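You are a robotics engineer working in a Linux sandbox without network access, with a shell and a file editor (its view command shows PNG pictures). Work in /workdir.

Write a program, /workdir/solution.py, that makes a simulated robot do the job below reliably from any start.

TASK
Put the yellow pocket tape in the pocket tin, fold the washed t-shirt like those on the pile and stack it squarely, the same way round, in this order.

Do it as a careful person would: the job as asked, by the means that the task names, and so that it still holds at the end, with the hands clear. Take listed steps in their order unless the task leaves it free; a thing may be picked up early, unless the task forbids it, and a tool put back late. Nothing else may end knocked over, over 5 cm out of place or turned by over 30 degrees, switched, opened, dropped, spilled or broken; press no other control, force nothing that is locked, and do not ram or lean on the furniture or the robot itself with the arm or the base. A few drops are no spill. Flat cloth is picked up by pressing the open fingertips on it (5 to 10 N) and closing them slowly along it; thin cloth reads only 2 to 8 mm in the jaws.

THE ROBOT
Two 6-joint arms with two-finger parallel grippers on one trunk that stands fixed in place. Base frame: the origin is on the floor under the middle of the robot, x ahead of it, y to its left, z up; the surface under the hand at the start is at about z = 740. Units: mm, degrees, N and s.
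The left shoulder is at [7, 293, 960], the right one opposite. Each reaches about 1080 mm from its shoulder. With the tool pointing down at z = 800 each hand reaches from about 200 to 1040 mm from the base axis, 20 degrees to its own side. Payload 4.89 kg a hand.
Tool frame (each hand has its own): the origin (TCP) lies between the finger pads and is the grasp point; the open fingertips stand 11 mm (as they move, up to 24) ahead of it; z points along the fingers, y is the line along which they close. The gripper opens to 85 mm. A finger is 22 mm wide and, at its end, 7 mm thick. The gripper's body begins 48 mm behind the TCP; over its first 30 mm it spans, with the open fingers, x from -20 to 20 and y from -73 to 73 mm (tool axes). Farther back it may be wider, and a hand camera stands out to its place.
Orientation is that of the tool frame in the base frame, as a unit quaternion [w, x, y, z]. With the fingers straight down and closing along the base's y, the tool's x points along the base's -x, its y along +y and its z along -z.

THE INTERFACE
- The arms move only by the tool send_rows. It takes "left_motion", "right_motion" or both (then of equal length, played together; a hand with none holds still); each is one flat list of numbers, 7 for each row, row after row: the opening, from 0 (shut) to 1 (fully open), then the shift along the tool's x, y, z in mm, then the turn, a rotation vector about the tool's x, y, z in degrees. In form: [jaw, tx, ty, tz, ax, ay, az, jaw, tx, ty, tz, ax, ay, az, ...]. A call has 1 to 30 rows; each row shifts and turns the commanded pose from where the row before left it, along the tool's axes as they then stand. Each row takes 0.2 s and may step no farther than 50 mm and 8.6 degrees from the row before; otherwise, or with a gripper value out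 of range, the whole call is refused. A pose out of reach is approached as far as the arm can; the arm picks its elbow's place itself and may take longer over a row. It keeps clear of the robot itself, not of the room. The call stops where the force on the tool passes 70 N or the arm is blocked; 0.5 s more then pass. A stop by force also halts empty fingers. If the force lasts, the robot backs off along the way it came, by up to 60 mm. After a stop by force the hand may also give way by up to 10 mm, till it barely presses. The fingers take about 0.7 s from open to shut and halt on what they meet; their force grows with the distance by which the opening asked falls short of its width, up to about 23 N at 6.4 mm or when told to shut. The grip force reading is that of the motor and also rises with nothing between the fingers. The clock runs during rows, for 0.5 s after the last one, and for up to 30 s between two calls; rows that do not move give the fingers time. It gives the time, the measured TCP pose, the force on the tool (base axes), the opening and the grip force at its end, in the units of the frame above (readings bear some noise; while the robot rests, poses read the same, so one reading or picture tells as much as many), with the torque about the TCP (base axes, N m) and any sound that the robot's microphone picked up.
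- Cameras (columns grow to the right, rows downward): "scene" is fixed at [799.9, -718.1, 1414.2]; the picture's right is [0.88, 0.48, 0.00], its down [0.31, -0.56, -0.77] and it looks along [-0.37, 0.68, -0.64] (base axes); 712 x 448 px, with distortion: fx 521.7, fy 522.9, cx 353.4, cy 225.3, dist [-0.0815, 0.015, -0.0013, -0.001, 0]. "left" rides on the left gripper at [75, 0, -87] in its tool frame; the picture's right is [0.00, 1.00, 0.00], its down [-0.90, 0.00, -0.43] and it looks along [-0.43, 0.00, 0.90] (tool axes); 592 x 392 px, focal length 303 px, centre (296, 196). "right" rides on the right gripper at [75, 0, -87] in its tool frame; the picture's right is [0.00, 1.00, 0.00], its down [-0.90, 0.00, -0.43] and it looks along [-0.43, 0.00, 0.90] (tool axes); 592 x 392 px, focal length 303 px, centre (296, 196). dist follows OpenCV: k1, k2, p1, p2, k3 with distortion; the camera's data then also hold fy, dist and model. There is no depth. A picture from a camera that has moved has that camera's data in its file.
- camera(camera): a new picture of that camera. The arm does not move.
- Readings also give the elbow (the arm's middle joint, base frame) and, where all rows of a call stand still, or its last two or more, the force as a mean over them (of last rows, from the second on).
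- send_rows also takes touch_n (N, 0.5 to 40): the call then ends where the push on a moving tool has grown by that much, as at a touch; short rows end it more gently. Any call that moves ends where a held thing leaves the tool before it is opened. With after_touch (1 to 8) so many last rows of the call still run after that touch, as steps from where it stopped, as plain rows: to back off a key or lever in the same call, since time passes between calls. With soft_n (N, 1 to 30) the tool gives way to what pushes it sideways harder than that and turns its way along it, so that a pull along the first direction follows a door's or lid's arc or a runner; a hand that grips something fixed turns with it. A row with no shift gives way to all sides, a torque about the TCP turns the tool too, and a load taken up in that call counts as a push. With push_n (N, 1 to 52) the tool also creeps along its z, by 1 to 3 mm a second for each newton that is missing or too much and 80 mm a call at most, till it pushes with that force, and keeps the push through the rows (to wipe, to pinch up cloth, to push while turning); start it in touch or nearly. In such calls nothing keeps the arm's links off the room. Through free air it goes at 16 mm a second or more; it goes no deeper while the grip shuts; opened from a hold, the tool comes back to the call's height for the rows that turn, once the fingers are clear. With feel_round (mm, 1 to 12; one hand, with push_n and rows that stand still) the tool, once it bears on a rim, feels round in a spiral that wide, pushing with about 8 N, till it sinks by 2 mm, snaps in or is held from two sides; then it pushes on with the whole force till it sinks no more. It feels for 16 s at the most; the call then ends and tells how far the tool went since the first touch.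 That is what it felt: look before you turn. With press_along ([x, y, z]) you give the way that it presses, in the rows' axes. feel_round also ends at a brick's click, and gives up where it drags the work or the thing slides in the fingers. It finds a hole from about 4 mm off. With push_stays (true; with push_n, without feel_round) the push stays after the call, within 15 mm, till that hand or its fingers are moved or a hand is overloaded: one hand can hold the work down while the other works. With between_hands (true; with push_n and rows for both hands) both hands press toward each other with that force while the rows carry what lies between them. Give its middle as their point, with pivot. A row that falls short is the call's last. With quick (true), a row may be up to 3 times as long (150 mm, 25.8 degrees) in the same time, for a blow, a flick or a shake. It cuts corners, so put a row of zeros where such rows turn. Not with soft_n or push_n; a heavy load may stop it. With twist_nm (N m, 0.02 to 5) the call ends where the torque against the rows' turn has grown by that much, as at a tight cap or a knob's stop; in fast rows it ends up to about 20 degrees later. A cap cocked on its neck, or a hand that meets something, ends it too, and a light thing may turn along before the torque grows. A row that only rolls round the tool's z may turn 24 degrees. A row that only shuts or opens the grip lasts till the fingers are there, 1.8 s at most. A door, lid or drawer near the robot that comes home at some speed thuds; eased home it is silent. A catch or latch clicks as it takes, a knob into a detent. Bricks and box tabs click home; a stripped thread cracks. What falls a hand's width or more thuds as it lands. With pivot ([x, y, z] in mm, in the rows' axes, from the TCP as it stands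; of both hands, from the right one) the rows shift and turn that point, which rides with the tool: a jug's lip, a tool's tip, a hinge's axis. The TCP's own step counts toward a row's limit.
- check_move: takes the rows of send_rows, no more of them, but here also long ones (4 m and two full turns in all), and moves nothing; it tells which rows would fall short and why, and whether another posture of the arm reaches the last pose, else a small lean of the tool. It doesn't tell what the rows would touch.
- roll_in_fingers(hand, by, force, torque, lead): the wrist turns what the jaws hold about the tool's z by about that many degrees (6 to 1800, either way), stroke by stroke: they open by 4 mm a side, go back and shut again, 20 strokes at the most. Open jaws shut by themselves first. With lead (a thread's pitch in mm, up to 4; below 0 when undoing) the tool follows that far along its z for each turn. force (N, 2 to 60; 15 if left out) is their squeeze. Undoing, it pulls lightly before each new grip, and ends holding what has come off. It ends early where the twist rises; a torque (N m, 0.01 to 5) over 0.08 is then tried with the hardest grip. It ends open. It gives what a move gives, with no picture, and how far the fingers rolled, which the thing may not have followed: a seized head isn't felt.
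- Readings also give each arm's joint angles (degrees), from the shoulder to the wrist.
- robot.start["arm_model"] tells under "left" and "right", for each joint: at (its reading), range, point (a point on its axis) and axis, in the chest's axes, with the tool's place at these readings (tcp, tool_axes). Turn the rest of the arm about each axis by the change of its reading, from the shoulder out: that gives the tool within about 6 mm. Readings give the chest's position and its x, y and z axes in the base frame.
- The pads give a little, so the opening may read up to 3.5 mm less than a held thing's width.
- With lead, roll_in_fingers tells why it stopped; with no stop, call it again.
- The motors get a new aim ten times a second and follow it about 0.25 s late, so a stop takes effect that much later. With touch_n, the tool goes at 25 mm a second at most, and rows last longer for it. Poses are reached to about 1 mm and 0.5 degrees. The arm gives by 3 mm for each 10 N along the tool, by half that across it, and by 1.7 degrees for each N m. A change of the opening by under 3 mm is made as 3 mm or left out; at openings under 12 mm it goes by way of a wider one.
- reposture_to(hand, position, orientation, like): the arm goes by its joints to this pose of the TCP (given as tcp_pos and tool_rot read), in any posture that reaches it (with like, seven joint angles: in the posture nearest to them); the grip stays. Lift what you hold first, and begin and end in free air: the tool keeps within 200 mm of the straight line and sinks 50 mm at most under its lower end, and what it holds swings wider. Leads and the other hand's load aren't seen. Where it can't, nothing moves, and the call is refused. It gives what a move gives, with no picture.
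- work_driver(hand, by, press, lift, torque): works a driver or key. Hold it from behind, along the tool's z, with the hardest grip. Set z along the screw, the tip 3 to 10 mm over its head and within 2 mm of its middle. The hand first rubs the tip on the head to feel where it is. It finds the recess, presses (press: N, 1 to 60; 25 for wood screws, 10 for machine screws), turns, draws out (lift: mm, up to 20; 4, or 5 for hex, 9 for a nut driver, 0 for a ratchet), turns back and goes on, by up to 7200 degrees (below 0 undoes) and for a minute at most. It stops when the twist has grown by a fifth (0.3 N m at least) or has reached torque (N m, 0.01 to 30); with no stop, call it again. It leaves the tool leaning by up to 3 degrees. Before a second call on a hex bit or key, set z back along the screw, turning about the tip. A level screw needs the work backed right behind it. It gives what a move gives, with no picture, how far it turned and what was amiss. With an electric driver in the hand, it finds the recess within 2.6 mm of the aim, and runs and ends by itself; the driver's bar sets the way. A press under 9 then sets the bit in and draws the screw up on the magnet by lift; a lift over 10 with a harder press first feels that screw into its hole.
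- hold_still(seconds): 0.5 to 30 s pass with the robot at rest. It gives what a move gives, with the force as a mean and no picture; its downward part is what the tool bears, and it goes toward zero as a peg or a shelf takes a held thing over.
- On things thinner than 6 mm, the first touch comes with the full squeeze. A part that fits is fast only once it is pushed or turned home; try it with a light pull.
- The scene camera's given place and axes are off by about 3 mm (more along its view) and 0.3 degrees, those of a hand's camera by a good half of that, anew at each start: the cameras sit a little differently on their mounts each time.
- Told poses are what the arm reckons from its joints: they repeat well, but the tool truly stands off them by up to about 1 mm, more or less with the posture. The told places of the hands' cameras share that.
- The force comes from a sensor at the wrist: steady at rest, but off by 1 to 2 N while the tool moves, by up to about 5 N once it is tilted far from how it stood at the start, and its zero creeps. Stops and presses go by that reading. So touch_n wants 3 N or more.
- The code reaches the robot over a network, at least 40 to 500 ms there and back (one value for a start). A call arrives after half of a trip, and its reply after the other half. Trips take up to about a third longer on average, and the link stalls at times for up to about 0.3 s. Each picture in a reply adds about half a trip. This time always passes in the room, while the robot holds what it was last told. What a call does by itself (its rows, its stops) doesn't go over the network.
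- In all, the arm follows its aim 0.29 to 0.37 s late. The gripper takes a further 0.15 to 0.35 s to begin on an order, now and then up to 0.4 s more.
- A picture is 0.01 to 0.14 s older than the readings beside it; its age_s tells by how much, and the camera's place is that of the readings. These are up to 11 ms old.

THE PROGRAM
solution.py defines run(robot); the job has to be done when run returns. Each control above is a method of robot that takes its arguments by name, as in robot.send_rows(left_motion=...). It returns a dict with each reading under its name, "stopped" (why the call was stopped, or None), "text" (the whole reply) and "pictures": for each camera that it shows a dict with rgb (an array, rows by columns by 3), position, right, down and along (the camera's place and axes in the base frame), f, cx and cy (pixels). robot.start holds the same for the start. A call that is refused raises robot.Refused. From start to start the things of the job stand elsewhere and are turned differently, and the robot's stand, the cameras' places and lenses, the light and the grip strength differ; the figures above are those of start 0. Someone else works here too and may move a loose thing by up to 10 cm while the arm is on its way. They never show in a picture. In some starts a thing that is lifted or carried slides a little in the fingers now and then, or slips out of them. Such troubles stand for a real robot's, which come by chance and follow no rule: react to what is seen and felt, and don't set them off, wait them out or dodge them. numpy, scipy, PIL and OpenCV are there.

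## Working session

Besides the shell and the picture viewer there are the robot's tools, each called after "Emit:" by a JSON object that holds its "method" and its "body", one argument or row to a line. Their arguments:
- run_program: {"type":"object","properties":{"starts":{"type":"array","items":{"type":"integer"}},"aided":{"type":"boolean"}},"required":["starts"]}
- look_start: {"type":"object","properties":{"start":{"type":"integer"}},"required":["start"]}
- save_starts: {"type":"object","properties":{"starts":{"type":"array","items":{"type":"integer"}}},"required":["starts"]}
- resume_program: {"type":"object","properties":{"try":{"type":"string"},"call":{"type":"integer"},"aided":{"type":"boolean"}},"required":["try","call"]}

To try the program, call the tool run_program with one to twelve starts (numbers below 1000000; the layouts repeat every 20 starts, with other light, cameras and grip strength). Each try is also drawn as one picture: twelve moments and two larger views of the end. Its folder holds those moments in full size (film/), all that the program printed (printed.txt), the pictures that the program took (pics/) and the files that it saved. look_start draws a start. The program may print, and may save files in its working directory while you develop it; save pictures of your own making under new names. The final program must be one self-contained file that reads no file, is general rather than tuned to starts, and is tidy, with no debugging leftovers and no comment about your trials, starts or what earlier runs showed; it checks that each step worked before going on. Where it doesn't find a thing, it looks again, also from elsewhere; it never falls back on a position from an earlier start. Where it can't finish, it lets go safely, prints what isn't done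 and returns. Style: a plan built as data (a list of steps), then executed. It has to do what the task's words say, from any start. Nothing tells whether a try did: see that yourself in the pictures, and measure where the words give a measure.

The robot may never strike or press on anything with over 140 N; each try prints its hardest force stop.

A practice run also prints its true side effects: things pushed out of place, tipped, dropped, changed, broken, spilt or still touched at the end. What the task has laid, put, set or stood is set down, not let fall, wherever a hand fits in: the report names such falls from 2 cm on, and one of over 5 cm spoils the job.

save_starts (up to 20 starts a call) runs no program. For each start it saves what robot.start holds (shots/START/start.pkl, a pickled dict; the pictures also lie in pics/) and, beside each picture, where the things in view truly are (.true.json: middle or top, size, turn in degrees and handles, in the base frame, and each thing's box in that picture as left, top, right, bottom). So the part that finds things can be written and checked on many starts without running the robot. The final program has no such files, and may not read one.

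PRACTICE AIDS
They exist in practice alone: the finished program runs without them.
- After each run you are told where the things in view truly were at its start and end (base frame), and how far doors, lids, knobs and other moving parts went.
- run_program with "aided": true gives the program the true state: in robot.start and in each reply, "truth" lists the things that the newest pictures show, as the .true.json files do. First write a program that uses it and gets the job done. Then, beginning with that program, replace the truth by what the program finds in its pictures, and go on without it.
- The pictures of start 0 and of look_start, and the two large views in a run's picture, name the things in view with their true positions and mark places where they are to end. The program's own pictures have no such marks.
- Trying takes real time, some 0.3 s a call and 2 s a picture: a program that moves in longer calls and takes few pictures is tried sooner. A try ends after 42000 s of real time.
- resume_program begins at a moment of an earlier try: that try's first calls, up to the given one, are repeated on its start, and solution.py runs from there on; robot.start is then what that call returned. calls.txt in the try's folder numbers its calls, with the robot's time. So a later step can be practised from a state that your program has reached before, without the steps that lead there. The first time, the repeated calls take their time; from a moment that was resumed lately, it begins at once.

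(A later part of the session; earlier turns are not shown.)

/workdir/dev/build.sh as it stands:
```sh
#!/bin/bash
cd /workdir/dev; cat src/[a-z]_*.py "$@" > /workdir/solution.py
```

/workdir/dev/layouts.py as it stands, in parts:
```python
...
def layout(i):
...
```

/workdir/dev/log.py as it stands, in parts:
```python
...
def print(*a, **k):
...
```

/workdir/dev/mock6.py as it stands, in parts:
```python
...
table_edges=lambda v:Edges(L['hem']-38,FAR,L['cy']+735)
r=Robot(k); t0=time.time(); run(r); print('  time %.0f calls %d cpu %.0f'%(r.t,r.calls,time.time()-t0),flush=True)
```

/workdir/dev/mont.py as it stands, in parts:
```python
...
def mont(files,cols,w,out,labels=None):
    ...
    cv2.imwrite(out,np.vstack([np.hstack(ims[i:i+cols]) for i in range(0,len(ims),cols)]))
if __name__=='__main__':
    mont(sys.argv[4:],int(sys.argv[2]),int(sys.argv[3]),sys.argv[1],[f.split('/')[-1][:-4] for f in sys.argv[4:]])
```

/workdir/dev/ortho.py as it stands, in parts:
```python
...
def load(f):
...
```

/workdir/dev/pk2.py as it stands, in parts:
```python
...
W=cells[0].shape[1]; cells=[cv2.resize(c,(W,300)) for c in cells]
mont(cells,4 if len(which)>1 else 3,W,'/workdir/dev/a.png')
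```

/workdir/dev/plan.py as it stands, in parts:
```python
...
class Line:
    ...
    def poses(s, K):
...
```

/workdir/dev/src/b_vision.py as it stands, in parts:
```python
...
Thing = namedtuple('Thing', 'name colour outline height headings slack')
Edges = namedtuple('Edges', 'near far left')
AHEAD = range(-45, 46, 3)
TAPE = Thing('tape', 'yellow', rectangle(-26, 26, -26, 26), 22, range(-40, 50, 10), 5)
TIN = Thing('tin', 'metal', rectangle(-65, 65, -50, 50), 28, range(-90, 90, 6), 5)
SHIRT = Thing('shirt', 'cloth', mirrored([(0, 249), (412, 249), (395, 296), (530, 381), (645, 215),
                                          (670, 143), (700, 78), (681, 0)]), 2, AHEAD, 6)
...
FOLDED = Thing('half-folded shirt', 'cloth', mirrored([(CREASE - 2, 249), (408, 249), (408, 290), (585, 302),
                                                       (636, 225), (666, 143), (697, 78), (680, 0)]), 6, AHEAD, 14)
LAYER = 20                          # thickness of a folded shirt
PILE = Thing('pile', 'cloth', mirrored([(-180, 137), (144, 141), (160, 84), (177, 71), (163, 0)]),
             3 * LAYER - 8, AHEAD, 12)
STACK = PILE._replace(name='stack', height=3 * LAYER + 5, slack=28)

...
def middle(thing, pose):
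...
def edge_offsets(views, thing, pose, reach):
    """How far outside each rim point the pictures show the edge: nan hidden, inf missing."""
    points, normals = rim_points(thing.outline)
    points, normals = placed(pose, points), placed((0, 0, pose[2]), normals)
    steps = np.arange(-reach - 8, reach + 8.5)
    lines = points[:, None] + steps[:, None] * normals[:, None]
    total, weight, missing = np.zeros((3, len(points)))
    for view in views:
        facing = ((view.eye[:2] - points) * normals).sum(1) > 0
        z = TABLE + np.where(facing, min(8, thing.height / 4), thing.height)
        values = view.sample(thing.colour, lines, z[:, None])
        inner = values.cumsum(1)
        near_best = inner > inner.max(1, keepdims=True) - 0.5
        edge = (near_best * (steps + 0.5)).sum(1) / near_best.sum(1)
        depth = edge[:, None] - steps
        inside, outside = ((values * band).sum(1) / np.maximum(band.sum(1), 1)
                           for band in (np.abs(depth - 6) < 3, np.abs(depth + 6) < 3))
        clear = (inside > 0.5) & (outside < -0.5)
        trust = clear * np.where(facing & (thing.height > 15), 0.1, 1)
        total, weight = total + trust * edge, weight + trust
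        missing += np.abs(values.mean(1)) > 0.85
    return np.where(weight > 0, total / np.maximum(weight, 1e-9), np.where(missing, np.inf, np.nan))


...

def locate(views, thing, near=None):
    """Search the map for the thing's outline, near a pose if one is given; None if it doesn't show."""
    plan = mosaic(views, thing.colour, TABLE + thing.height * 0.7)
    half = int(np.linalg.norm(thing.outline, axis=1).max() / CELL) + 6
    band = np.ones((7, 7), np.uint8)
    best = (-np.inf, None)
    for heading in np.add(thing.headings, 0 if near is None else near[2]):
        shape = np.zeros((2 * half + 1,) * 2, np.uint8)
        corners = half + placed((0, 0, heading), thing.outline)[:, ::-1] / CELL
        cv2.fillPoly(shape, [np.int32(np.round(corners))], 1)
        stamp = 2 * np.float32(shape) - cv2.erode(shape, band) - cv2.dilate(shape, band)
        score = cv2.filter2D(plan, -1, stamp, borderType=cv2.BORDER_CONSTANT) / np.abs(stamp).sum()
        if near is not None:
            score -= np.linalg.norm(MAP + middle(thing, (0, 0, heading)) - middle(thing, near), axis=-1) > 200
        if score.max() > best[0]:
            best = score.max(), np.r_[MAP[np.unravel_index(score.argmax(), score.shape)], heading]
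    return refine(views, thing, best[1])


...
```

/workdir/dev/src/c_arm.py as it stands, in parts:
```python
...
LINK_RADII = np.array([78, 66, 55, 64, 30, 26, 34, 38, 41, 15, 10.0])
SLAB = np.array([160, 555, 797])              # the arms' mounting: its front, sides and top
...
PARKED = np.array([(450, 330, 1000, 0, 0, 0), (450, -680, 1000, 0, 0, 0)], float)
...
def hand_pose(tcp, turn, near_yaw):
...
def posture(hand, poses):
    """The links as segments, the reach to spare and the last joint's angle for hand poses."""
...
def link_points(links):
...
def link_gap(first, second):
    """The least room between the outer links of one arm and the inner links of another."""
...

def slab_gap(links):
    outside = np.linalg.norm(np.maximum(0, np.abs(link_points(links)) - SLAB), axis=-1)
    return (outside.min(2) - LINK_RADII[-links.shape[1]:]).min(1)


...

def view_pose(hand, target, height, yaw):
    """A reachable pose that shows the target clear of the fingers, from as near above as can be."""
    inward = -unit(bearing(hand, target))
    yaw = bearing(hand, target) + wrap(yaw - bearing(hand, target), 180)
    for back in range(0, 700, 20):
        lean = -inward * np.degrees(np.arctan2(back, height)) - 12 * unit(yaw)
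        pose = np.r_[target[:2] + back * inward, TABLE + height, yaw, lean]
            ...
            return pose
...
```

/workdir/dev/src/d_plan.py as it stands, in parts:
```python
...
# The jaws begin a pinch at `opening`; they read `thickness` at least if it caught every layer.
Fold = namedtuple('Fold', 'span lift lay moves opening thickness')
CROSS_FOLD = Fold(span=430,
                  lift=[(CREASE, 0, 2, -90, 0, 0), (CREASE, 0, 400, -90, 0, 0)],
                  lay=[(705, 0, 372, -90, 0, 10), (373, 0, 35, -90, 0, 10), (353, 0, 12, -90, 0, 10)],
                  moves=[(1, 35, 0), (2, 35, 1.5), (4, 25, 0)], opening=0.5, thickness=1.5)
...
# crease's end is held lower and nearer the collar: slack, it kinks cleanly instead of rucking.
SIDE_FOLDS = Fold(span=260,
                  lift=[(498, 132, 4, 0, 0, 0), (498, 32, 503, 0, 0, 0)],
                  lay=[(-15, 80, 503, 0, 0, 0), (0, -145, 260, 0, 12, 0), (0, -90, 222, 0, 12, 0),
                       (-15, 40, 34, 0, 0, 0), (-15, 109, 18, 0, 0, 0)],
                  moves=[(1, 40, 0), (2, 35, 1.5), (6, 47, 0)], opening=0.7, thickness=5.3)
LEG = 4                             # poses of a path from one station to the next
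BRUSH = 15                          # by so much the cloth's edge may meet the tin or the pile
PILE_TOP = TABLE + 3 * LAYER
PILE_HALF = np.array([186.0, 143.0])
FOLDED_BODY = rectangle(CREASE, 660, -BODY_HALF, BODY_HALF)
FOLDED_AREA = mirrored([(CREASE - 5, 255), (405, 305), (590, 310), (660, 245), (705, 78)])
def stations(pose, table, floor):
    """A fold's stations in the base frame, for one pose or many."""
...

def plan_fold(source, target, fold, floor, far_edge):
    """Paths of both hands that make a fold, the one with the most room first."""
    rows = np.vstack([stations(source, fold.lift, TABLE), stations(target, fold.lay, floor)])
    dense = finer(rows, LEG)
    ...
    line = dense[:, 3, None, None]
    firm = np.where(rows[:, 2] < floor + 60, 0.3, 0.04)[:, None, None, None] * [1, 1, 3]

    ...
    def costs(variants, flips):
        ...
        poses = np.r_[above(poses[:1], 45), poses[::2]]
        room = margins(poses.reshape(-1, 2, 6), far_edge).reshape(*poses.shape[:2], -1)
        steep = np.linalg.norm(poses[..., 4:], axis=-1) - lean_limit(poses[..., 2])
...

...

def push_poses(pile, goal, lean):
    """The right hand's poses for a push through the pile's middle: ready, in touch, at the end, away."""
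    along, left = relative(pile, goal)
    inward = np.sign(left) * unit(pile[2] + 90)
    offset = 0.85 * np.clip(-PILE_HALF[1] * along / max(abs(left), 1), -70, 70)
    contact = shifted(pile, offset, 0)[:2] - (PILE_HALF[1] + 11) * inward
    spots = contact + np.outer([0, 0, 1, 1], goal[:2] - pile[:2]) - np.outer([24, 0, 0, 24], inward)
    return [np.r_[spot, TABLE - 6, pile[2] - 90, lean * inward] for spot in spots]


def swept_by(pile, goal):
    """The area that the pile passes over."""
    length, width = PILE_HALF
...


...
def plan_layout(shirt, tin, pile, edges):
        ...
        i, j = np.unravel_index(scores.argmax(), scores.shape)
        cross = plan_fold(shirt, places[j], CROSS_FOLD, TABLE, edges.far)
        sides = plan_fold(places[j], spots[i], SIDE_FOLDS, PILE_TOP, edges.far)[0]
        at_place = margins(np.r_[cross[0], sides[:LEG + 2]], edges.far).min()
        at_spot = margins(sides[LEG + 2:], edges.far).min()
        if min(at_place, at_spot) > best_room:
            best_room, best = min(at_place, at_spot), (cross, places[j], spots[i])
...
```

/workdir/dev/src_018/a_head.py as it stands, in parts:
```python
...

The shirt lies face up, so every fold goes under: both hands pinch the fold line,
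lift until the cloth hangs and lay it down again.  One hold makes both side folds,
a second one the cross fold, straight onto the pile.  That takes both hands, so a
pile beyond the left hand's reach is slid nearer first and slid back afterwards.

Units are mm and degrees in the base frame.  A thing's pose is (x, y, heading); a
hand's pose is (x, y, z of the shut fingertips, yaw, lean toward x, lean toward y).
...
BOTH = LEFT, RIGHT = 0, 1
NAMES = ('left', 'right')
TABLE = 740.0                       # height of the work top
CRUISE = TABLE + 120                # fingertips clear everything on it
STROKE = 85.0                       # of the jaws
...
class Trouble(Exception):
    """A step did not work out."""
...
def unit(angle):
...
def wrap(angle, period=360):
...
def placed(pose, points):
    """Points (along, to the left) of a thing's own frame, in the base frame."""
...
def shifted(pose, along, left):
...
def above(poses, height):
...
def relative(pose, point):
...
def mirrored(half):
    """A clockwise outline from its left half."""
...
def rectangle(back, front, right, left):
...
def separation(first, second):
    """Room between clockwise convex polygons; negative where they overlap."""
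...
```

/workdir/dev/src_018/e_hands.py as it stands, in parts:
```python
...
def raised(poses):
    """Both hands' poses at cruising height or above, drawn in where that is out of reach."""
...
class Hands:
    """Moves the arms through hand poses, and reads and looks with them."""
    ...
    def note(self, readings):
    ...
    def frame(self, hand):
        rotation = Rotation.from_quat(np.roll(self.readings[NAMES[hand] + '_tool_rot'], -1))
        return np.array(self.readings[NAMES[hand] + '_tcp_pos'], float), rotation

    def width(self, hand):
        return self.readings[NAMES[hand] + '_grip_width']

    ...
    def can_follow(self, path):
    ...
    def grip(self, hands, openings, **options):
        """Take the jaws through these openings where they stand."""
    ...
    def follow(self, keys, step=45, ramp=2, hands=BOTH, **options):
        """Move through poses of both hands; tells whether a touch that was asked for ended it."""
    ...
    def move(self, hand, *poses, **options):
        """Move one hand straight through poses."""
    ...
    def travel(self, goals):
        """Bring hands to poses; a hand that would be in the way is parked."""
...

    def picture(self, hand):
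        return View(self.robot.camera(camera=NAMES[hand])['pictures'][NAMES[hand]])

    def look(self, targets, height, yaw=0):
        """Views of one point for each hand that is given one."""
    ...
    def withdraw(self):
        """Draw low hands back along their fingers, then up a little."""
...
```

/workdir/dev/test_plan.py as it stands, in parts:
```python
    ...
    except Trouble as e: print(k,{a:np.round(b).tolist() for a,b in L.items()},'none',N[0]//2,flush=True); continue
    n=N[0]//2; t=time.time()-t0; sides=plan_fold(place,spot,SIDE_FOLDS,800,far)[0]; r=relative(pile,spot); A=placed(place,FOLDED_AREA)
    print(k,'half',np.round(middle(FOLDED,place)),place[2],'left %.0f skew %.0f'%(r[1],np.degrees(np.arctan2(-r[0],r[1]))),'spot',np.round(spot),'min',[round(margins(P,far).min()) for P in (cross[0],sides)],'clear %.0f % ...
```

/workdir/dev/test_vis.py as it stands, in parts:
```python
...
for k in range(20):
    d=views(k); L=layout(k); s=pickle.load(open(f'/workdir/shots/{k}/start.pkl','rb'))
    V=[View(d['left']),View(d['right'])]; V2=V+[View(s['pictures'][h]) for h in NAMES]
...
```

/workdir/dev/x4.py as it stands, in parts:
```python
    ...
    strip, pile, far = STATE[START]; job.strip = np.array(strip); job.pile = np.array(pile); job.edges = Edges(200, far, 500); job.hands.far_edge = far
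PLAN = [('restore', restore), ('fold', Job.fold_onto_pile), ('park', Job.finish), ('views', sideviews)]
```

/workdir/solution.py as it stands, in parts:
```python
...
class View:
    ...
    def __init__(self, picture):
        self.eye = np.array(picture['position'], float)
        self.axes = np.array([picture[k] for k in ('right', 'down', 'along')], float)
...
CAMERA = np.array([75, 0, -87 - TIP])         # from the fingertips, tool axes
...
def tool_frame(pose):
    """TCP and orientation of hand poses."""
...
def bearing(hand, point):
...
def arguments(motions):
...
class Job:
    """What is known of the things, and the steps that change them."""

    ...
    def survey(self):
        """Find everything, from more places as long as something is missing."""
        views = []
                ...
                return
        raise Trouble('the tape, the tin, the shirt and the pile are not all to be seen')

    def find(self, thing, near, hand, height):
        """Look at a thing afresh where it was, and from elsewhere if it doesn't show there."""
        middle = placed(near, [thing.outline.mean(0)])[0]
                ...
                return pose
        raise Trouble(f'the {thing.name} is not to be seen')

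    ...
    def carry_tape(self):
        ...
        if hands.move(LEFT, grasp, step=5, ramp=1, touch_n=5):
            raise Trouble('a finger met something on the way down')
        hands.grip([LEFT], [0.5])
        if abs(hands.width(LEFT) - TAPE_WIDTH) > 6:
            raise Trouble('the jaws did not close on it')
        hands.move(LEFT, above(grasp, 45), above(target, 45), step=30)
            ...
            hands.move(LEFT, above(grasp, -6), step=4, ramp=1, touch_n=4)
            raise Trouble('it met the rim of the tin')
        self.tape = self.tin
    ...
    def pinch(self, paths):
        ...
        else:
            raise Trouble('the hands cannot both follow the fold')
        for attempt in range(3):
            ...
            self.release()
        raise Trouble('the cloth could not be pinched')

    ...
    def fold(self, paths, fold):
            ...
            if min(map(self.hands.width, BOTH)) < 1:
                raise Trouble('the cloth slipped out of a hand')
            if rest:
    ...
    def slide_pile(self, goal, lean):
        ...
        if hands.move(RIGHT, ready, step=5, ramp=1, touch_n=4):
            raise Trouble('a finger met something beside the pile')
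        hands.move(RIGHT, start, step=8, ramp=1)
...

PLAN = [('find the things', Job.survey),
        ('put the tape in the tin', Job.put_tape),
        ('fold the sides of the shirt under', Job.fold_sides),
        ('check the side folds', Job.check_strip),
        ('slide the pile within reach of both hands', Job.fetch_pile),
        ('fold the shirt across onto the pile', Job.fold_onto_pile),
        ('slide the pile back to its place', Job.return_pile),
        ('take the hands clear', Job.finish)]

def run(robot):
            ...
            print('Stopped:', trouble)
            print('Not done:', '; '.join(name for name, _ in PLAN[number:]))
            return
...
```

```bash
cd /workdir/dev; python - <<'E'
s=open('src/a_head.py').read()
a=s.index('The shirt lies face up'); b=s.index('Units are mm')
s=s[:a]+'''The shirt lies face up, so every fold goes under: both hands pinch the fold line,
lift until the cloth hangs and lay it down again.  The first hold folds it across,
on the table; the second makes both side folds, straight onto the pile.  That takes
both hands, so a pile beyond the left hand's reach is slid nearer and later back.

'''+s[b:]
s=s.replace("CRUISE = TABLE + 120 ","CRUISE = TABLE + 150 ")
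open('src/a_head.py','w').write(s)

s=open('src/b_vision.py').read()
s=s.replace("STACK = PILE._replace(name='stack', height=3 * LAYER + 5, slack=28)",
"""STACK = Thing('stack', 'cloth', mirrored([(-182, 143), (147, 143), (165, 88), (182, 74), (167, 0)]),
              3 * LAYER + 8, AHEAD, 22)
PILE_TOP = TABLE + 3 * LAYER
PILE_HALF = np.array([186.0, 143.0])""")
s=s.replace('''def locate(views''','''def has_moved(views, thing, pose):
    """Whether most edges that the views should show are far from where they were."""
    offsets = edge_offsets(views, thing, pose, 40)
    return (np.abs(offsets) > 25).sum() > max(3, (np.abs(offsets) <= 25).sum() / 2)


def locate(views''').replace("Whether most edges that the views should show are far from where they were.","Whether many of the edges that these views should show are far from their place.")
open('src/b_vision.py','w').write(s)

s=open('src/c_arm.py').read()
a=s.index('def slab_gap'); b=s.index('def view_pose')
s=s[:a]+'''def box_gap(links, pose, extent):
    """The least room between the outer links of an arm and a box that stands on the floor."""
    points = link_points(links)
    points[..., :2] = (points[..., :2] - pose[:2]) @ unit(pose[2] + np.array([0, 90])).T
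    outside = np.linalg.norm(np.maximum(0, np.abs(points) - extent), axis=-1)
    return (outside.min(2) - LINK_RADII[-links.shape[1]:]).min(1)


def margins(path, far_edge, pile=None):
    """Room (mm) at poses of both hands: between the arms, then for each in reach, at the wrist's
    end, to the wall, to its own shoulder, to the slab and to the pile."""
    arms = [posture(hand, path[:, hand]) for hand in BOTH]
    rooms = [link_gap(arms[LEFT][0], arms[RIGHT][0]) - 15]
    for links, spare, twist in arms:
        rooms += [spare, 3 * (172 - np.abs(twist)),
                  far_edge + 90 - (links[..., 0] + LINK_RADII[:, None]).max((1, 2)),
                  link_gap(links[:, 6:], links[:, :3]) - 22, box_gap(links[:, 8:], np.zeros(3), SLAB) + 5]
        if pile is not None:
            rooms.append(box_gap(links[:, 8:], pile, np.r_[PILE_HALF, PILE_TOP]) + 15)
    return np.stack(rooms, 1)


'''+s[b:]
open('src/c_arm.py','w').write(s)

s=open('src/d_plan.py').read()
s=s.replace("PILE_TOP = TABLE + 3 * LAYER\nPILE_HALF = np.array([186.0, 143.0])\n","")
s=s.replace("'span lift lay moves opening thickness'","'thing span floor lift lay moves opening thickness'")
s=s.replace("Fold(span=430,","Fold(thing=SHIRT, span=430, floor=TABLE,").replace("Fold(span=260,","Fold(thing=FOLDED, span=260, floor=PILE_TOP,")
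s=s.replace("def plan_fold(source, target, fold, floor, far_edge):","def plan_fold(fold, source, target, pile, far_edge):")
s=s.replace("stations(target, fold.lay, floor)","stations(target, fold.lay, fold.floor)").replace("rows[:, 2] < floor + 60","rows[:, 2] < fold.floor + 60")
s=s.replace("margins(poses.reshape(-1, 2, 6), far_edge)","margins(poses.reshape(-1, 2, 6), far_edge, pile)")
s=s.replace('''        cross = plan_fold(shirt, places[j], CROSS_FOLD, TABLE, edges.far)
        sides = plan_fold(places[j], spots[i], SIDE_FOLDS, PILE_TOP, edges.far)[0]
        at_place = margins(np.r_[cross[0], sides[:LEG + 2]], edges.far).min()
        at_spot = margins(sides[LEG + 2:], edges.far).min()
''','''        cross = plan_fold(CROSS_FOLD, shirt, places[j], pile, edges.far)
        sides = margins(plan_fold(SIDE_FOLDS, places[j], spots[i], spots[i], edges.far)[0], edges.far, spots[i])
        at_place = min(margins(cross[0], edges.far, pile).min(), sides[:LEG + 2].min())
        at_spot = sides[LEG + 2:].min()
''')
a=s.index("def push_poses"); b=s.index("def swept_by")
s=s[:a]+'''def push_poses(pile, goal, lean):
    """The right hand's poses for a push through the pile's middle: ready, in touch, at the end, away."""
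    endwise = np.abs(relative(pile, goal)).argmax() == 0
    pile, depth = pile + (0, 0, 90 * endwise), PILE_HALF[0 if endwise else 1]
    along, left = relative(pile, goal)
    inward = np.sign(left) * unit(pile[2] + 90)
    contact = shifted(pile, np.clip(-0.85 * depth * along / abs(left), -60, 60), 0)[:2] - (depth + 11) * inward
    spots = contact + np.outer([0, 0, 1, 1], goal[:2] - pile[:2]) - np.outer([24, 0, 0, 24], inward)
    return [np.r_[spot, TABLE - 6, pile[2] - 90, lean * inward] for spot in spots]


'''+s[b:]
open('src/d_plan.py','w').write(s)

s=open('src/e_hands.py').read()
s=s.replace('''    def picture(self, hand):''','''    def rest(self, seconds):
        self.note(self.robot.hold_still(seconds=seconds))

    def picture(self, hand):''')
open('src/e_hands.py','w').write(s)
E
cat > src/f_job.py <<'E'
# ---------------------------------------------------------------- the job

SURVEY = [{LEFT: (400, 170), RIGHT: (420, -720)}, {LEFT: (760, -20), RIGHT: (760, -520)},
          {LEFT: (640, 380), RIGHT: (600, -950)}, {LEFT: (420, -100), RIGHT: (380, -900)}]
TAPE_WIDTH = 52
PINCH_FORCE = 8


class Job:
    """What is known of the things, and the steps that change them."""

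    def __init__(self, robot):
        self.hands = Hands(robot)
        self.edges = self.tape = self.tin = self.shirt = self.pile = None
        self.spot = self.home = None        # where the pile is needed, and where it belongs
        self.look_of_pile = PILE

    def survey(self):
        """Find everything, from more places as long as something is missing."""
        views = self.hands.look(SURVEY[0], 520)
        for targets in SURVEY[1:]:
            views += self.hands.look(targets, 520)
            found = [locate(views, thing) for thing in (TAPE, TIN, SHIRT, PILE)]
            self.edges = table_edges(views)
            if self.edges and all(pose is not None for pose in found):
                self.tape, self.tin, self.shirt, self.pile = found
                self.hands.far_edge = self.edges.far
                return
        raise Trouble('the tape, the tin, the shirt and the pile are not all to be seen')

    def find(self, thing, near, hand, height):
        """Look at a thing afresh where it was, and from elsewhere if it doesn't show there."""
        length, width = np.ptp(thing.outline, axis=0)
        views = []
        for aside, higher, turn in [(0, 0, 0), (0, 150, -30), (-150, 150, -90), (150, 150, 30)]:
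            views += self.hands.look({hand: middle(thing, near) + (0, aside)}, min(560, height + higher),
                                     near[2] + 90 * (length >= width) + turn)
            pose = locate(views, thing, near)
            if pose is not None:
                return pose
        raise Trouble(f'the {thing.name} is not to be seen')

    # ------------------------------------------------------------ the tape

    def tape_in_tin(self):
        self.tin = self.find(TIN, self.tin, LEFT, 380)
        self.tape = self.find(TAPE, self.tape, LEFT, 280)
        return (np.abs(relative(self.tin, self.tape)) < TIN.outline.max(0) - 20).all()

    def put_tape(self):
        if self.tape_in_tin():
            return
        try:
            self.carry_tape()
        finally:
            self.hands.grip([LEFT], [max(0.78, self.hands.jaws[LEFT])])
            self.hands.withdraw()
        if not self.tape_in_tin():
            raise Trouble('it does not lie in the tin')

    def carry_tape(self):
        hands = self.hands
        tin = placed(self.tin, TIN.outline)
        yaws = wrap(self.tape[2], 90) + np.array([0, -90, 90])
        yaw = max(yaws, key=lambda yaw: min(15, separation(
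            placed((*self.tape[:2], yaw), rectangle(-12, 12, -55, 55)), tin)))
        grasp = np.r_[self.tape[:2], TABLE + 3, yaw, 0, 0]
        target = np.r_[self.tin[:2], TABLE + 3, yaw + wrap(self.tin[2] + 90 - yaw, 180), 0, 0]
        hands.jaws[LEFT] = 0.95
        hands.travel({LEFT: above(grasp, 40)})
        if hands.move(LEFT, grasp, step=5, ramp=1, touch_n=5):
            raise Trouble('a finger met something on the way down')
        hands.grip([LEFT], [0.5])
        if abs(hands.width(LEFT) - TAPE_WIDTH) > 6:
            raise Trouble('the jaws did not close on it')
        hands.move(LEFT, above(grasp, 45), above(target, 45), step=30)
        hands.move(LEFT, above(target, -6), step=4, ramp=1, touch_n=4)
        if hands.poses[LEFT, 2] > target[2] + 17:
            hands.move(LEFT, above(target, 45), above(grasp, 45), step=30)
            hands.move(LEFT, above(grasp, -6), step=4, ramp=1, touch_n=4)
            raise Trouble('it met the rim of the tin')
        self.tape = self.tin

    # ------------------------------------------------------------ the shirt

    def approach(self, fold, paths):
        """Bring the hands over the start of a path that they can follow, and return that path."""
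        hands = self.hands
        hands.jaws = [fold.opening] * 2
        for path in paths:
            hands.travel(dict(enumerate(raised(path[0]))))
            if hands.can_follow(path):
                if has_moved([hands.picture(hand) for hand in BOTH], fold.thing, self.shirt):
                    raise Trouble('the shirt has been moved')
                return path
        raise Trouble('the hands cannot both follow the fold')

    def pinch(self, fold, poses):
        """Press the open fingertips on the cloth and shut them along it, until they hold every layer."""
        hands = self.hands
        start = poses.copy()
        start[:, 2] += 3 + 11 * np.sin(np.radians(np.linalg.norm(start[:, 4:], axis=1)))
        for more in range(4):
            opening = fold.opening + 0.1 * more
            hands.jaws = [opening] * 2
            hands.follow([above(start, 30)])
            hands.follow([start], step=10, ramp=1)
            hands.grip(BOTH, [opening] * 3 + [*np.arange(opening, 0.05, -0.125), 0, 0],
                       push_n=PINCH_FORCE + 0.6 * more)
            if min(map(hands.width, BOTH)) > fold.thickness:
                return
            self.release()
        raise Trouble('the cloth could not be pinched')

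    def release(self):
        self.hands.grip(BOTH, [0.4])
        self.hands.withdraw()

    def fold(self, fold, paths):
        hands = self.hands
        path = self.approach(fold, paths)
        self.pinch(fold, path[0])
        reached = 0
        try:
            for station, step, seconds in fold.moves:
                hands.follow(path[LEG * reached + 1:LEG * station + 1], step=step, ramp=5)
                if min(map(hands.width, BOTH)) < 1:
                    raise Trouble('the cloth slipped out of a hand')
                if seconds:
                    hands.rest(seconds)
                reached = station
        except Trouble:
            nearest = np.abs(path - hands.poses).sum((1, 2)).argmin()
            hands.follow(path[nearest:] if reached > 1 else above(path[nearest::-1], 10), step=30)
            raise
        finally:
            self.release()

    def fold_across(self):
        self.shirt = self.find(SHIRT, self.shirt, RIGHT, 560)
        paths, place, self.spot = plan_layout(self.shirt, self.tin, self.pile, self.edges)
        self.fold(CROSS_FOLD, paths)
        self.shirt = place

    def see_folded(self):
        self.shirt = self.find(FOLDED, self.shirt, RIGHT, 540)

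    def fold_onto_pile(self):
        self.see_folded()
        self.fold(SIDE_FOLDS, plan_fold(SIDE_FOLDS, self.shirt, self.pile, self.pile, self.edges.far))
        self.look_of_pile = STACK

    def check_stack(self):
        if np.linalg.norm(relative(self.pile, self.find(STACK, self.pile, RIGHT, 540))) > 25:
            raise Trouble('the shirt does not lie squarely on the pile')

    # ------------------------------------------------------------ the pile

    def see_pile(self):
        self.pile = self.find(self.look_of_pile, self.pile, RIGHT, 540)

    def pile_is_at(self, goal, tolerance):
        return np.linalg.norm(relative(self.pile, goal)) < tolerance

    def slide_pile(self, goal, lean):
        """Push the pile to a place, with two fingertips low on its side."""
        if self.pile_is_at(goal, 20):
            return
        hands = self.hands
        ready, start, end, away = push_poses(self.pile, goal, lean)
        hands.jaws[RIGHT] = 1.0
        hands.travel({LEFT: PARKED[LEFT], RIGHT: above(ready, 120)})
        try:
            hands.move(RIGHT, above(ready, 75), step=20)
            if hands.move(RIGHT, ready, step=5, ramp=1, touch_n=4):
                raise Trouble('a finger met something beside the pile')
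            hands.move(RIGHT, start, step=8, ramp=1)
            hands.move(RIGHT, end, step=22, ramp=4)
            hands.move(RIGHT, away, step=30)
            self.pile = np.r_[goal[:2], self.pile[2]]
        finally:
            self.see_pile()
        if not self.pile_is_at(goal, 30):
            raise Trouble('it did not go where it was pushed')

    def fetch_pile(self):
        if self.home is None:
            self.see_pile()
            self.home = self.pile
        self.slide_pile(self.spot, 0)

    def return_pile(self):
        if self.home is not None:
            self.slide_pile(self.home, 10)

    def park(self):
        self.hands.travel(dict(enumerate(PARKED)))


# A step that tidies up is taken even after another one has failed.
Step = namedtuple('Step', 'name action tries tidies')
PLAN = [Step('find the things', Job.survey, 2, False),
        Step('put the tape in the tin', Job.put_tape, 5, False),
        Step('fold the shirt across', Job.fold_across, 3, False),
        Step('check the cross fold', Job.see_folded, 1, False),
        Step('slide the pile within reach of both hands', Job.fetch_pile, 3, False),
        Step('fold the sides under, onto the pile', Job.fold_onto_pile, 3, False),
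        Step('check the stack', Job.check_stack, 1, False),
        Step('slide the pile back to its place', Job.return_pile, 3, True),
        Step('take the hands clear', Job.park, 2, True)]


def carry_out(step, job, robot):
    for _ in range(step.tries):
        try:
            step.action(job)
            return True
        except (Trouble, robot.Refused) as trouble:
            print(f'Could not {step.name}: {trouble}.')
    return False


def run(robot):
    job = Job(robot)
    undone = []
    for step in PLAN:
        if (undone and not step.tidies) or not carry_out(step, job, robot):
            undone.append(step.name)
    print('Not done: ' + '; '.join(undone) + '.' if undone else 'Done.')
E
sed -i 's/sides=plan_fold(place,spot,SIDE_FOLDS,800,far)/sides=plan_fold(SIDE_FOLDS,place,spot,spot,far)/; s/\[round(margins(P,far).min()) for P in (cross\[0\],sides)\]/[round(margins(P,far,q).min()) for P,q in ((cross[0],pile),(sides,spot))]/' test_plan.py
cat > mock.py <<'E'
import sys,pickle,time,json
exec(''.join(open(f).read() for f in sorted(__import__('glob').glob('/workdir/dev/src/[a-z]_*.py'))))
from layouts import layout
from views import views as saved
np.set_printoptions(linewidth=200,suppress=True,precision=0)
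class Robot:
    class Refused(Exception): pass
    def __init__(s,k):
        s.start=pickle.load(open(f'/workdir/shots/{k}/start.pkl','rb')); s.r=dict(s.start); s.t=0; s.worst=[]; s.yaw=[0,0]; s.calls=0
    def send_rows(s,**kw):
        s.calls+=1; r=dict(s.r); r['stopped']=None; P=[]; n=max(len(v)//7 for k,v in kw.items() if 'motion' in k)
        assert 1<=n<=30
        for h in BOTH:
            p=np.array(r[NAMES[h]+'_tcp_pos']); R=Rotation.from_quat(np.roll(r[NAMES[h]+'_tool_rot'],-1)); Q=[]
            rows=np.reshape(kw.get(NAMES[h]+'_motion',[-1,0,0,0,0,0,0]*n),(-1,7)); assert len(rows)==n
            for row in rows:
                assert np.linalg.norm(row[1:4])<=50 and np.linalg.norm(row[4:])<=8.6,row
                p=p+R.apply(row[1:4]); R=R*Rotation.from_rotvec(row[4:],degrees=True); Q.append(hand_pose(p,R,s.yaw[h])); s.yaw[h]=Q[-1][3]
            r[NAMES[h]+'_tcp_pos']=p; r[NAMES[h]+'_tool_rot']=np.roll(R.as_quat(),1); P.append(Q)
            if row[0]>=0: assert row[0]<=1; r[NAMES[h]+'_grip_width']=max(7,85*row[0]) if not (row[0]==.5) else 52
        m=margins(np.array(P).swapaxes(0,1),FAR).min(0); s.t+=n*.2+.8
        if m.min()<10: print('   call',s.calls,*[sys._getframe(i).f_code.co_name for i in (3,4,5)],m)
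        s.r=r; return r
    def check_move(s,**kw): return {'text':'ok'}
    def hold_still(s,seconds): s.t+=seconds; return s.r
    def camera(s,camera): return {'pictures':{camera:None}}
View=lambda p:None; has_moved=lambda *a:False
_pl=plan_layout
def plan_layout(*a):
    r=_pl(*a); print('   half',middle(FOLDED,r[1]),r[1][2],'spot',r[2]); return r
_pf=plan_fold
def plan_fold(*a):
    r=_pf(*a)
    if sys._getframe(1).f_code.co_name=='fold_onto_pile': print('   sides',margins(r[0],a[-1],a[-2]).min(0))
    return r
for k in map(int,sys.argv[1:]):
    L=layout(k); FAR=L['hem']+752; t=[t for t in saved(k)['truth'] if 'tape' in t['name']][0]
    T={'tape':np.array([*t['centre'][:2],t['yaw']]),'tin':np.array(L['tin']),'shirt':np.array([L['hem'],L['cy'],0.]),'pile':np.array(L['pile'],float)}
    def locate(views,thing,near=None):
        if near is None: return T[thing.name]
        return near
    table_edges=lambda v:Edges(L['hem']-38,FAR,L['cy']+735)
    print('layout',k); r=Robot(k); t0=time.time(); run(r); print('  time %.0f calls %d cpu %.0f'%(r.t,r.calls,time.time()-t0),flush=True)
E
export OMP_NUM_THREADS=1; (python mock.py 0 1 2 3 4 5 6 7 8 9 > o0.txt 2>&1 & python mock.py 10 11 12 13 14 15 16 17 18 19 > o1.txt 2>&1; wait); cat o0.txt o1.txt | grep -v Done
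```

```text
layout 0
   half [ 848. -196.] 0.0 spot [ 420. -461.   -3.]
   sides [ 21.  25. 308. 323. 250. 112.  27.  25. 431.  80. 176. 304.  27.]
   call 34 travel approach fold [ 24. 145. 429. 329. 203. 356.   9. 473.  80. 250. 683.]
  time 150 calls 51 cpu 66
layout 1
   half [603. -69.] -88.0 spot [ 516. -463.  -16.]
   sides [ 25.  24. 301. 270. 250. 199.  27.  49. 220. 261. 234. 409.  27.]
  time 161 calls 51 cpu 20
layout 2
   half [614. -53.] -96.0 spot [ 501. -421.    1.]
   call 23 withdraw release fold [  4. 101. 500. 214. 254. 584. 208. 354. 629. 253. 180.]
   sides [ 25.  25. 275. 288. 250. 161.  27.  52. 193. 315. 226. 380.  27.]
  time 165 calls 51 cpu 24
layout 3
   half [672. -35.] -56.0 spot [ 485. -461.  -11.]
   sides [ 25.  25. 339. 308. 250. 167.  27.  25. 299. 163. 219. 377.  27.]
  time 152 calls 51 cpu 18
layout 4
   half [ 851. -255.] 16.0 spot [ 431. -378.    1.]
   sides [ 25.  25. 109. 410. 250. 113.  27.  25. 434. 194. 179. 303.  27.]
   call 34 travel approach fold [ 20.  55. 129. 410. 202. 352.   8. 474. 194. 250. 680.]
  time 162 calls 52 cpu 61
layout 5
   half [615. -53.] -88.0 spot [ 543. -452.  -16.]
   sides [ 25.  23. 297. 258. 250. 216.  27.  38. 216. 249. 243. 434.  27.]
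  time 161 calls 51 cpu 19
layout 6
   half [ 590. -117.] -96.0 spot [ 481. -455.   -4.]
   call 23 withdraw release fold [  6. 101. 486. 239. 254. 560. 274. 361. 652. 248. 160.]
   sides [ 25.  25. 290. 312. 250. 153.  27.  86. 208. 339. 216. 368.  27.]
  time 166 calls 51 cpu 15
layout 7
   half [631. -37.] -72.0 spot [ 417. -429.    5.]
   sides [ 24.  25. 290. 289. 245.  98.  27.  25. 248. 210. 180. 295.  27.]
  time 160 calls 51 cpu 18
layout 8
   half [ 863. -255.] 16.0 spot [ 453. -446.    0.]
   sides [ 22.  24.  96. 402. 250. 131.  27.  23. 391. 187. 183. 320.  27.]
   call 34 travel approach fold [ 20.  52. 129. 402. 202. 352.   8. 474. 187. 250. 687.]
  time 159 calls 52 cpu 45
layout 9
   half [592. -85.] -96.0 spot [ 558. -435.   -8.]
   call 23 withdraw release fold [  6. 107. 493. 285. 254. 564. 247. 355. 701. 253. 160.]
   sides [ 26.  23. 280. 360. 250. 215.  27.  43. 200. 387. 246. 443.  27.]
  time 166 calls 51 cpu 19
layout 10
   half [629. -37.] -88.0 spot [ 590. -412.  -11.]
   sides [ 23.  19. 293. 294. 250. 248.  27.  25. 196. 285. 250. 474.  27.]
  time 164 calls 51 cpu 21
layout 11
   half [609. -21.] -88.0 spot [ 578. -382.   11.]
   sides [ 22.  25. 289. 414. 250. 204.  27.  33. 205. 405. 250. 433.  27.]
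  time 154 calls 51 cpu 20
layout 12
   half [ 837. -146.] 8.0 spot [ 430. -388.    3.]
   sides [ 21.  25. 303. 395. 250.  99.  27.  25. 437. 159. 165. 286.  27.]
  time 156 calls 51 cpu 46
layout 13
   half [633. -53.] -80.0 spot [ 508. -428.   -3.]
   sides [ 25.  25. 317. 362. 250. 170.  27.  23. 240. 317. 229. 393.  27.]
  time 159 calls 51 cpu 22
layout 14
   half [ 851. -191.] 16.0 spot [ 463. -410.    4.]
   sides [ 20.  25. 291. 448. 250. 120.  27.  25. 407. 197. 181. 315.  27.]
   call 34 travel approach fold [ 25. 114. 370. 448. 203. 354.   9. 487. 205. 250. 672.]
  time 150 calls 51 cpu 49
layout 15
   half [557.  -5.] -88.0 spot [ 469. -410.    6.]
   sides [ 25.  25. 287. 366. 250. 134.  27.  64. 197. 357. 208. 339.  27.]
  time 160 calls 51 cpu 20
layout 16
   half [643. -21.] -88.0 spot [ 543. -417.   -6.]
   call 23 withdraw release fold [  8. 113. 490. 257. 254. 591. 209. 376. 680. 253. 180.]
   sides [ 29.  25. 288. 330. 250. 201.  27.  25. 205. 321. 242. 429.  27.]
  time 166 calls 51 cpu 23
layout 17
   half [ 619. -101.] -88.0 spot [ 592. -459.  -13.]
   call 23 withdraw release fold [  7. 102. 472. 278. 253. 570. 292. 386. 705. 244. 157.]
   call 26 travel slide_pile fetch_pile [349.  87. 473. 278. 200. 349.   4. 373. 448. 227. 373.]
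   call 27 move slide_pile fetch_pile [449. 230. 496. 652. 200. 349.   5. 380. 448. 250. 676.]
   sides [ 25.  24. 305. 354. 250. 245.  27.  29. 230. 345. 250. 479.  27.]
  time 166 calls 51 cpu 16
layout 18
   half [ 826. -157.] 24.0 spot [ 434. -398.    1.]
   sides [ 21.  25. 144. 448. 250. 117.  27.  24. 435. 218. 181. 310.  27.]
   call 34 travel approach fold [ 11. 127. 144. 448. 202. 351.   8. 473. 244. 250. 644.]
  time 165 calls 52 cpu 33
layout 19
   half [ 849. -146.] 8.0 spot [ 420. -342.   21.]
   sides [ 22.  30.  77. 340. 250.  69.  27.  24. 418. 153. 165. 258.  27.]
   call 34 travel approach fold [ 24. 181.  84. 375. 201. 352.  10. 486. 153. 250. 665.]
  time 155 calls 51 cpu 47
```

```bash
cd /workdir/dev; python - <<'E'
s=open('src/f_job.py').read()
s=s.replace('''            self.pile = np.r_[goal[:2], self.pile[2]]
        finally:
''','''        finally:
            self.pile = self.pile + np.r_[hands.poses[RIGHT, :2] - ready[:2], 0]
''')
open('src/f_job.py','w').write(s)
E
cat > log.py <<'E'

# ======================= DEV LOGGING
import os, sys, time, pickle
_LOG = open('log.txt', 'a'); _print = print
def print(*a, **k):
    _print(*a, file=_LOG, flush=True)
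    if a and str(a[0]).startswith(('Could', 'Done', 'Not ')): _print(*a)
np.set_printoptions(linewidth=220, suppress=True, precision=1)
START = int(os.getcwd().split('start')[-1]); T0 = time.time(); TRUTH = {}; LAST = []
def _who():
    names = []; f = sys._getframe(2)
    while f and f.f_code.co_name != 'carry_out':
        names.append(f.f_code.co_name); f = f.f_back
    return '<'.join(n for n in names if n not in ('follow', '_follow', '_send', '<listcomp>'))[:45]
_send0 = Hands.send
def _send(self, motions, **o):
    st = _send0(self, motions, **o); r = self.readings
    print('%5.1f (%4d) %-40s' % (r['time'], time.time() - T0, _who()), *['| %s F%s w%.1f' % (np.round(self.poses[h]).astype(int), np.round(r[NAMES[h] + '_force']).astype(int), self.width(h)) for h in motions], (st or '')[:150], flush=True)
    for line in r['text'].split('\n'):
        if 'reach' in line or 'short' in line or 'sound' in line or 'thud' in line: print('   !!', line[:250])
    return st
Hands.send = _send
def snap(robot, cam):
    rep = robot.camera(camera=cam); TRUTH['now'] = rep.get('truth', []); LAST.append(dict(rep['pictures'][cam]))
    return rep['pictures'][cam]
Hands.picture = lambda self, hand: View(snap(self.robot, NAMES[hand]))
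def truth(name):
    return [t for t in TRUTH.get('now', []) if name in t['name'] and 'centre' in t]
def cloth(tag='', frame=None):
    t = truth('washed')
    if t:
        t = t[0]; P = np.array(t['own_corners'] + [t['neck']])
        if frame is not None: P[:, :2] = [relative(frame, p) for p in P]
        print('   cloth', tag, 'top', t['top_z'], P.round().astype(int).tolist(), 'open', t['lies_open'])
_locate0 = locate
def locate(views, thing, near=None):
    p = _locate0(views, thing, near)
    key = {'tape': 'pocket tape', 'tin': 'pocket tin', 'pile': 'folded', 'stack': 'folded'}.get(thing.name)
    print('   found', thing.name, p, 'shift', None if p is None or near is None else np.r_[relative(near, p), p[2] - near[2]], [(t['centre'], t['yaw'] + 90 * (key == 'folded')) for t in truth(key)][:1] if key else '')
    if not key and p is not None: cloth('seen', p)
    return p
_moved0 = has_moved
def has_moved(views, thing, pose):
    o = np.abs(edge_offsets(views, thing, pose, 40)); print('   MOVED?', (o > 25).sum(), (o <= 25).sum(), np.nanmedian(o).round(1))
    return _moved0(views, thing, pose)
_follow0 = Hands.follow
def _follow(self, keys, **o):
    r = _follow0(self, keys, **o)
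    if sys._getframe(1).f_code.co_name == 'fold': snap(self.robot, 'scene'); cloth()
    return r
Hands.follow = _follow
_plan_layout0 = plan_layout
def plan_layout(*a):
    r = _plan_layout0(*a); print('   PLAN half', middle(FOLDED, r[1]), r[1][2], 'spot', r[2], 'args', a); return r
def _can(self, path):
    t = self.robot.check_move(**arguments(self.rows(path, BOTH)))['text']
    print('   CHECK', margins(path, self.far_edge).min(0), t[:300].replace('\n', ' '))
    return 'fall short' not in t
Hands.can_follow = _can
def sideviews(job):
    """keeps the last look from above and adds an oblique look at the stack from the right"""
    h = job.hands; c = job.pile; out = dict(pose=c, top=LAST[-1], label=LABEL); cloth('final', c)
    if job.look_of_pile is not STACK: return
    n = unit(c[2] - 90); best = None
    for lean in (20, 30, 10):
        yaw = bearing(RIGHT, c[:2] + 330 * n) + wrap(c[2] - 90 - bearing(RIGHT, c[:2] + 330 * n))
        pose = np.r_[c[:2] + 330 * n, 1000, yaw + (180 if yaw < 0 else -180), -n * lean]
        pose[:3] -= tool_frame(pose)[1].apply(CAMERA)
        if best is None and margins(np.array([[PARKED[LEFT], pose]]), h.far_edge).min() > 10: best = pose
    if best is not None:
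        try: h.travel({RIGHT: best}); h.picture(RIGHT); out['side'] = LAST[-1]
        except Trouble as e: print('   view failed', e)
    pickle.dump(out, open('stack.pkl', 'wb'))
LABEL = ''
PLAN.insert(-2, Step('views', sideviews, 1, True))
E
cat > x7.py <<'E'
LABEL = 'ABC'[START // 20 % 3]
if LABEL == 'B': SIDE_FOLDS = SIDE_FOLDS._replace(moves=[(1, 40, 0), (2, 35, 1.5), (4, 25, 0), (6, 25, 0)])
E
cat > pk3.py <<'E'
"""packet views from stack.pkl"""
import sys,glob,pickle,os,numpy as np,cv2
sys.path.insert(0,'/workdir/dev')
from mont import mont
unit=lambda a:np.array([np.cos(np.radians(a)),np.sin(np.radians(a))])
def ortho(c,pose,z,label,res=1.5,s0=-230,s1=220,w=195):
    S,T=np.meshgrid(np.arange(s1,s0,-res),np.arange(w,-w,-res),indexing='ij')
    P=np.array(pose[:2])+S[...,None]*unit(pose[2])+T[...,None]*unit(pose[2]+90)
    r=(np.concatenate([P,np.full(S.shape+(1,),z)],-1)-c['position'])@np.array([c['right'],c['down'],c['along']]).T
    uv=np.float32(r[...,:2]/r[...,2:]*c['f']+[c['cx']-.5,c['cy']-.5])
    im=cv2.remap(np.array(c['rgb'])[...,::-1].copy(),uv[...,0],uv[...,1],cv2.INTER_CUBIC)
    px=lambda s,t:(int(round((w-t)/res)),int(round((s1-s)/res)))
    cv2.rectangle(im,px(-186,-143),px(186,143),(0,255,0),1); cv2.putText(im,label,(3,14),0,0.5,(255,255,255),1)
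    return im
if __name__=='__main__':
    cells=[]
    for f in sorted(sum((glob.glob(f'/workdir/runs/{r}*/stack.pkl') for r in sys.argv[1:]),[]),key=lambda f:int(f.split('start')[-1].split('/')[0])%20):
        d=pickle.load(open(f,'rb')); n=int(f.split('start')[-1].split('/')[0])
        a=ortho(d['top'],d['pose'],812,f"{n} L{n%20} {d['label']}")
        b=np.zeros((300,186,3),np.uint8)
        if 'side' in d: b=cv2.resize(cv2.rotate(np.array(d['side']['rgb'])[110:370,110:530,::-1],cv2.ROTATE_90_CLOCKWISE),(186,300),interpolation=cv2.INTER_AREA)
        cells.append(np.hstack([a,b]))
    mont(cells,3,cells[0].shape[1],'/workdir/dev/a.png')
E
./build.sh log.py x7.py; python -c "
import ast;ast.parse(open('/workdir/solution.py').read())"; python - <<'E'
for n in (1980,2006,2002,2008,2011,1997,1998,1999,2001,2004,1987,2010): print(n,n%20,'ABC'[n//20%3],end='; ')
E
```

```text
1980 0 A; 2006 6 B; 2002 2 B; 2008 8 B; 2011 11 B; 1997 17 A; 1998 18 A; 1999 19 A; 2001 1 B; 2004 4 B; 1987 7 A; 2010 10 B; 
```

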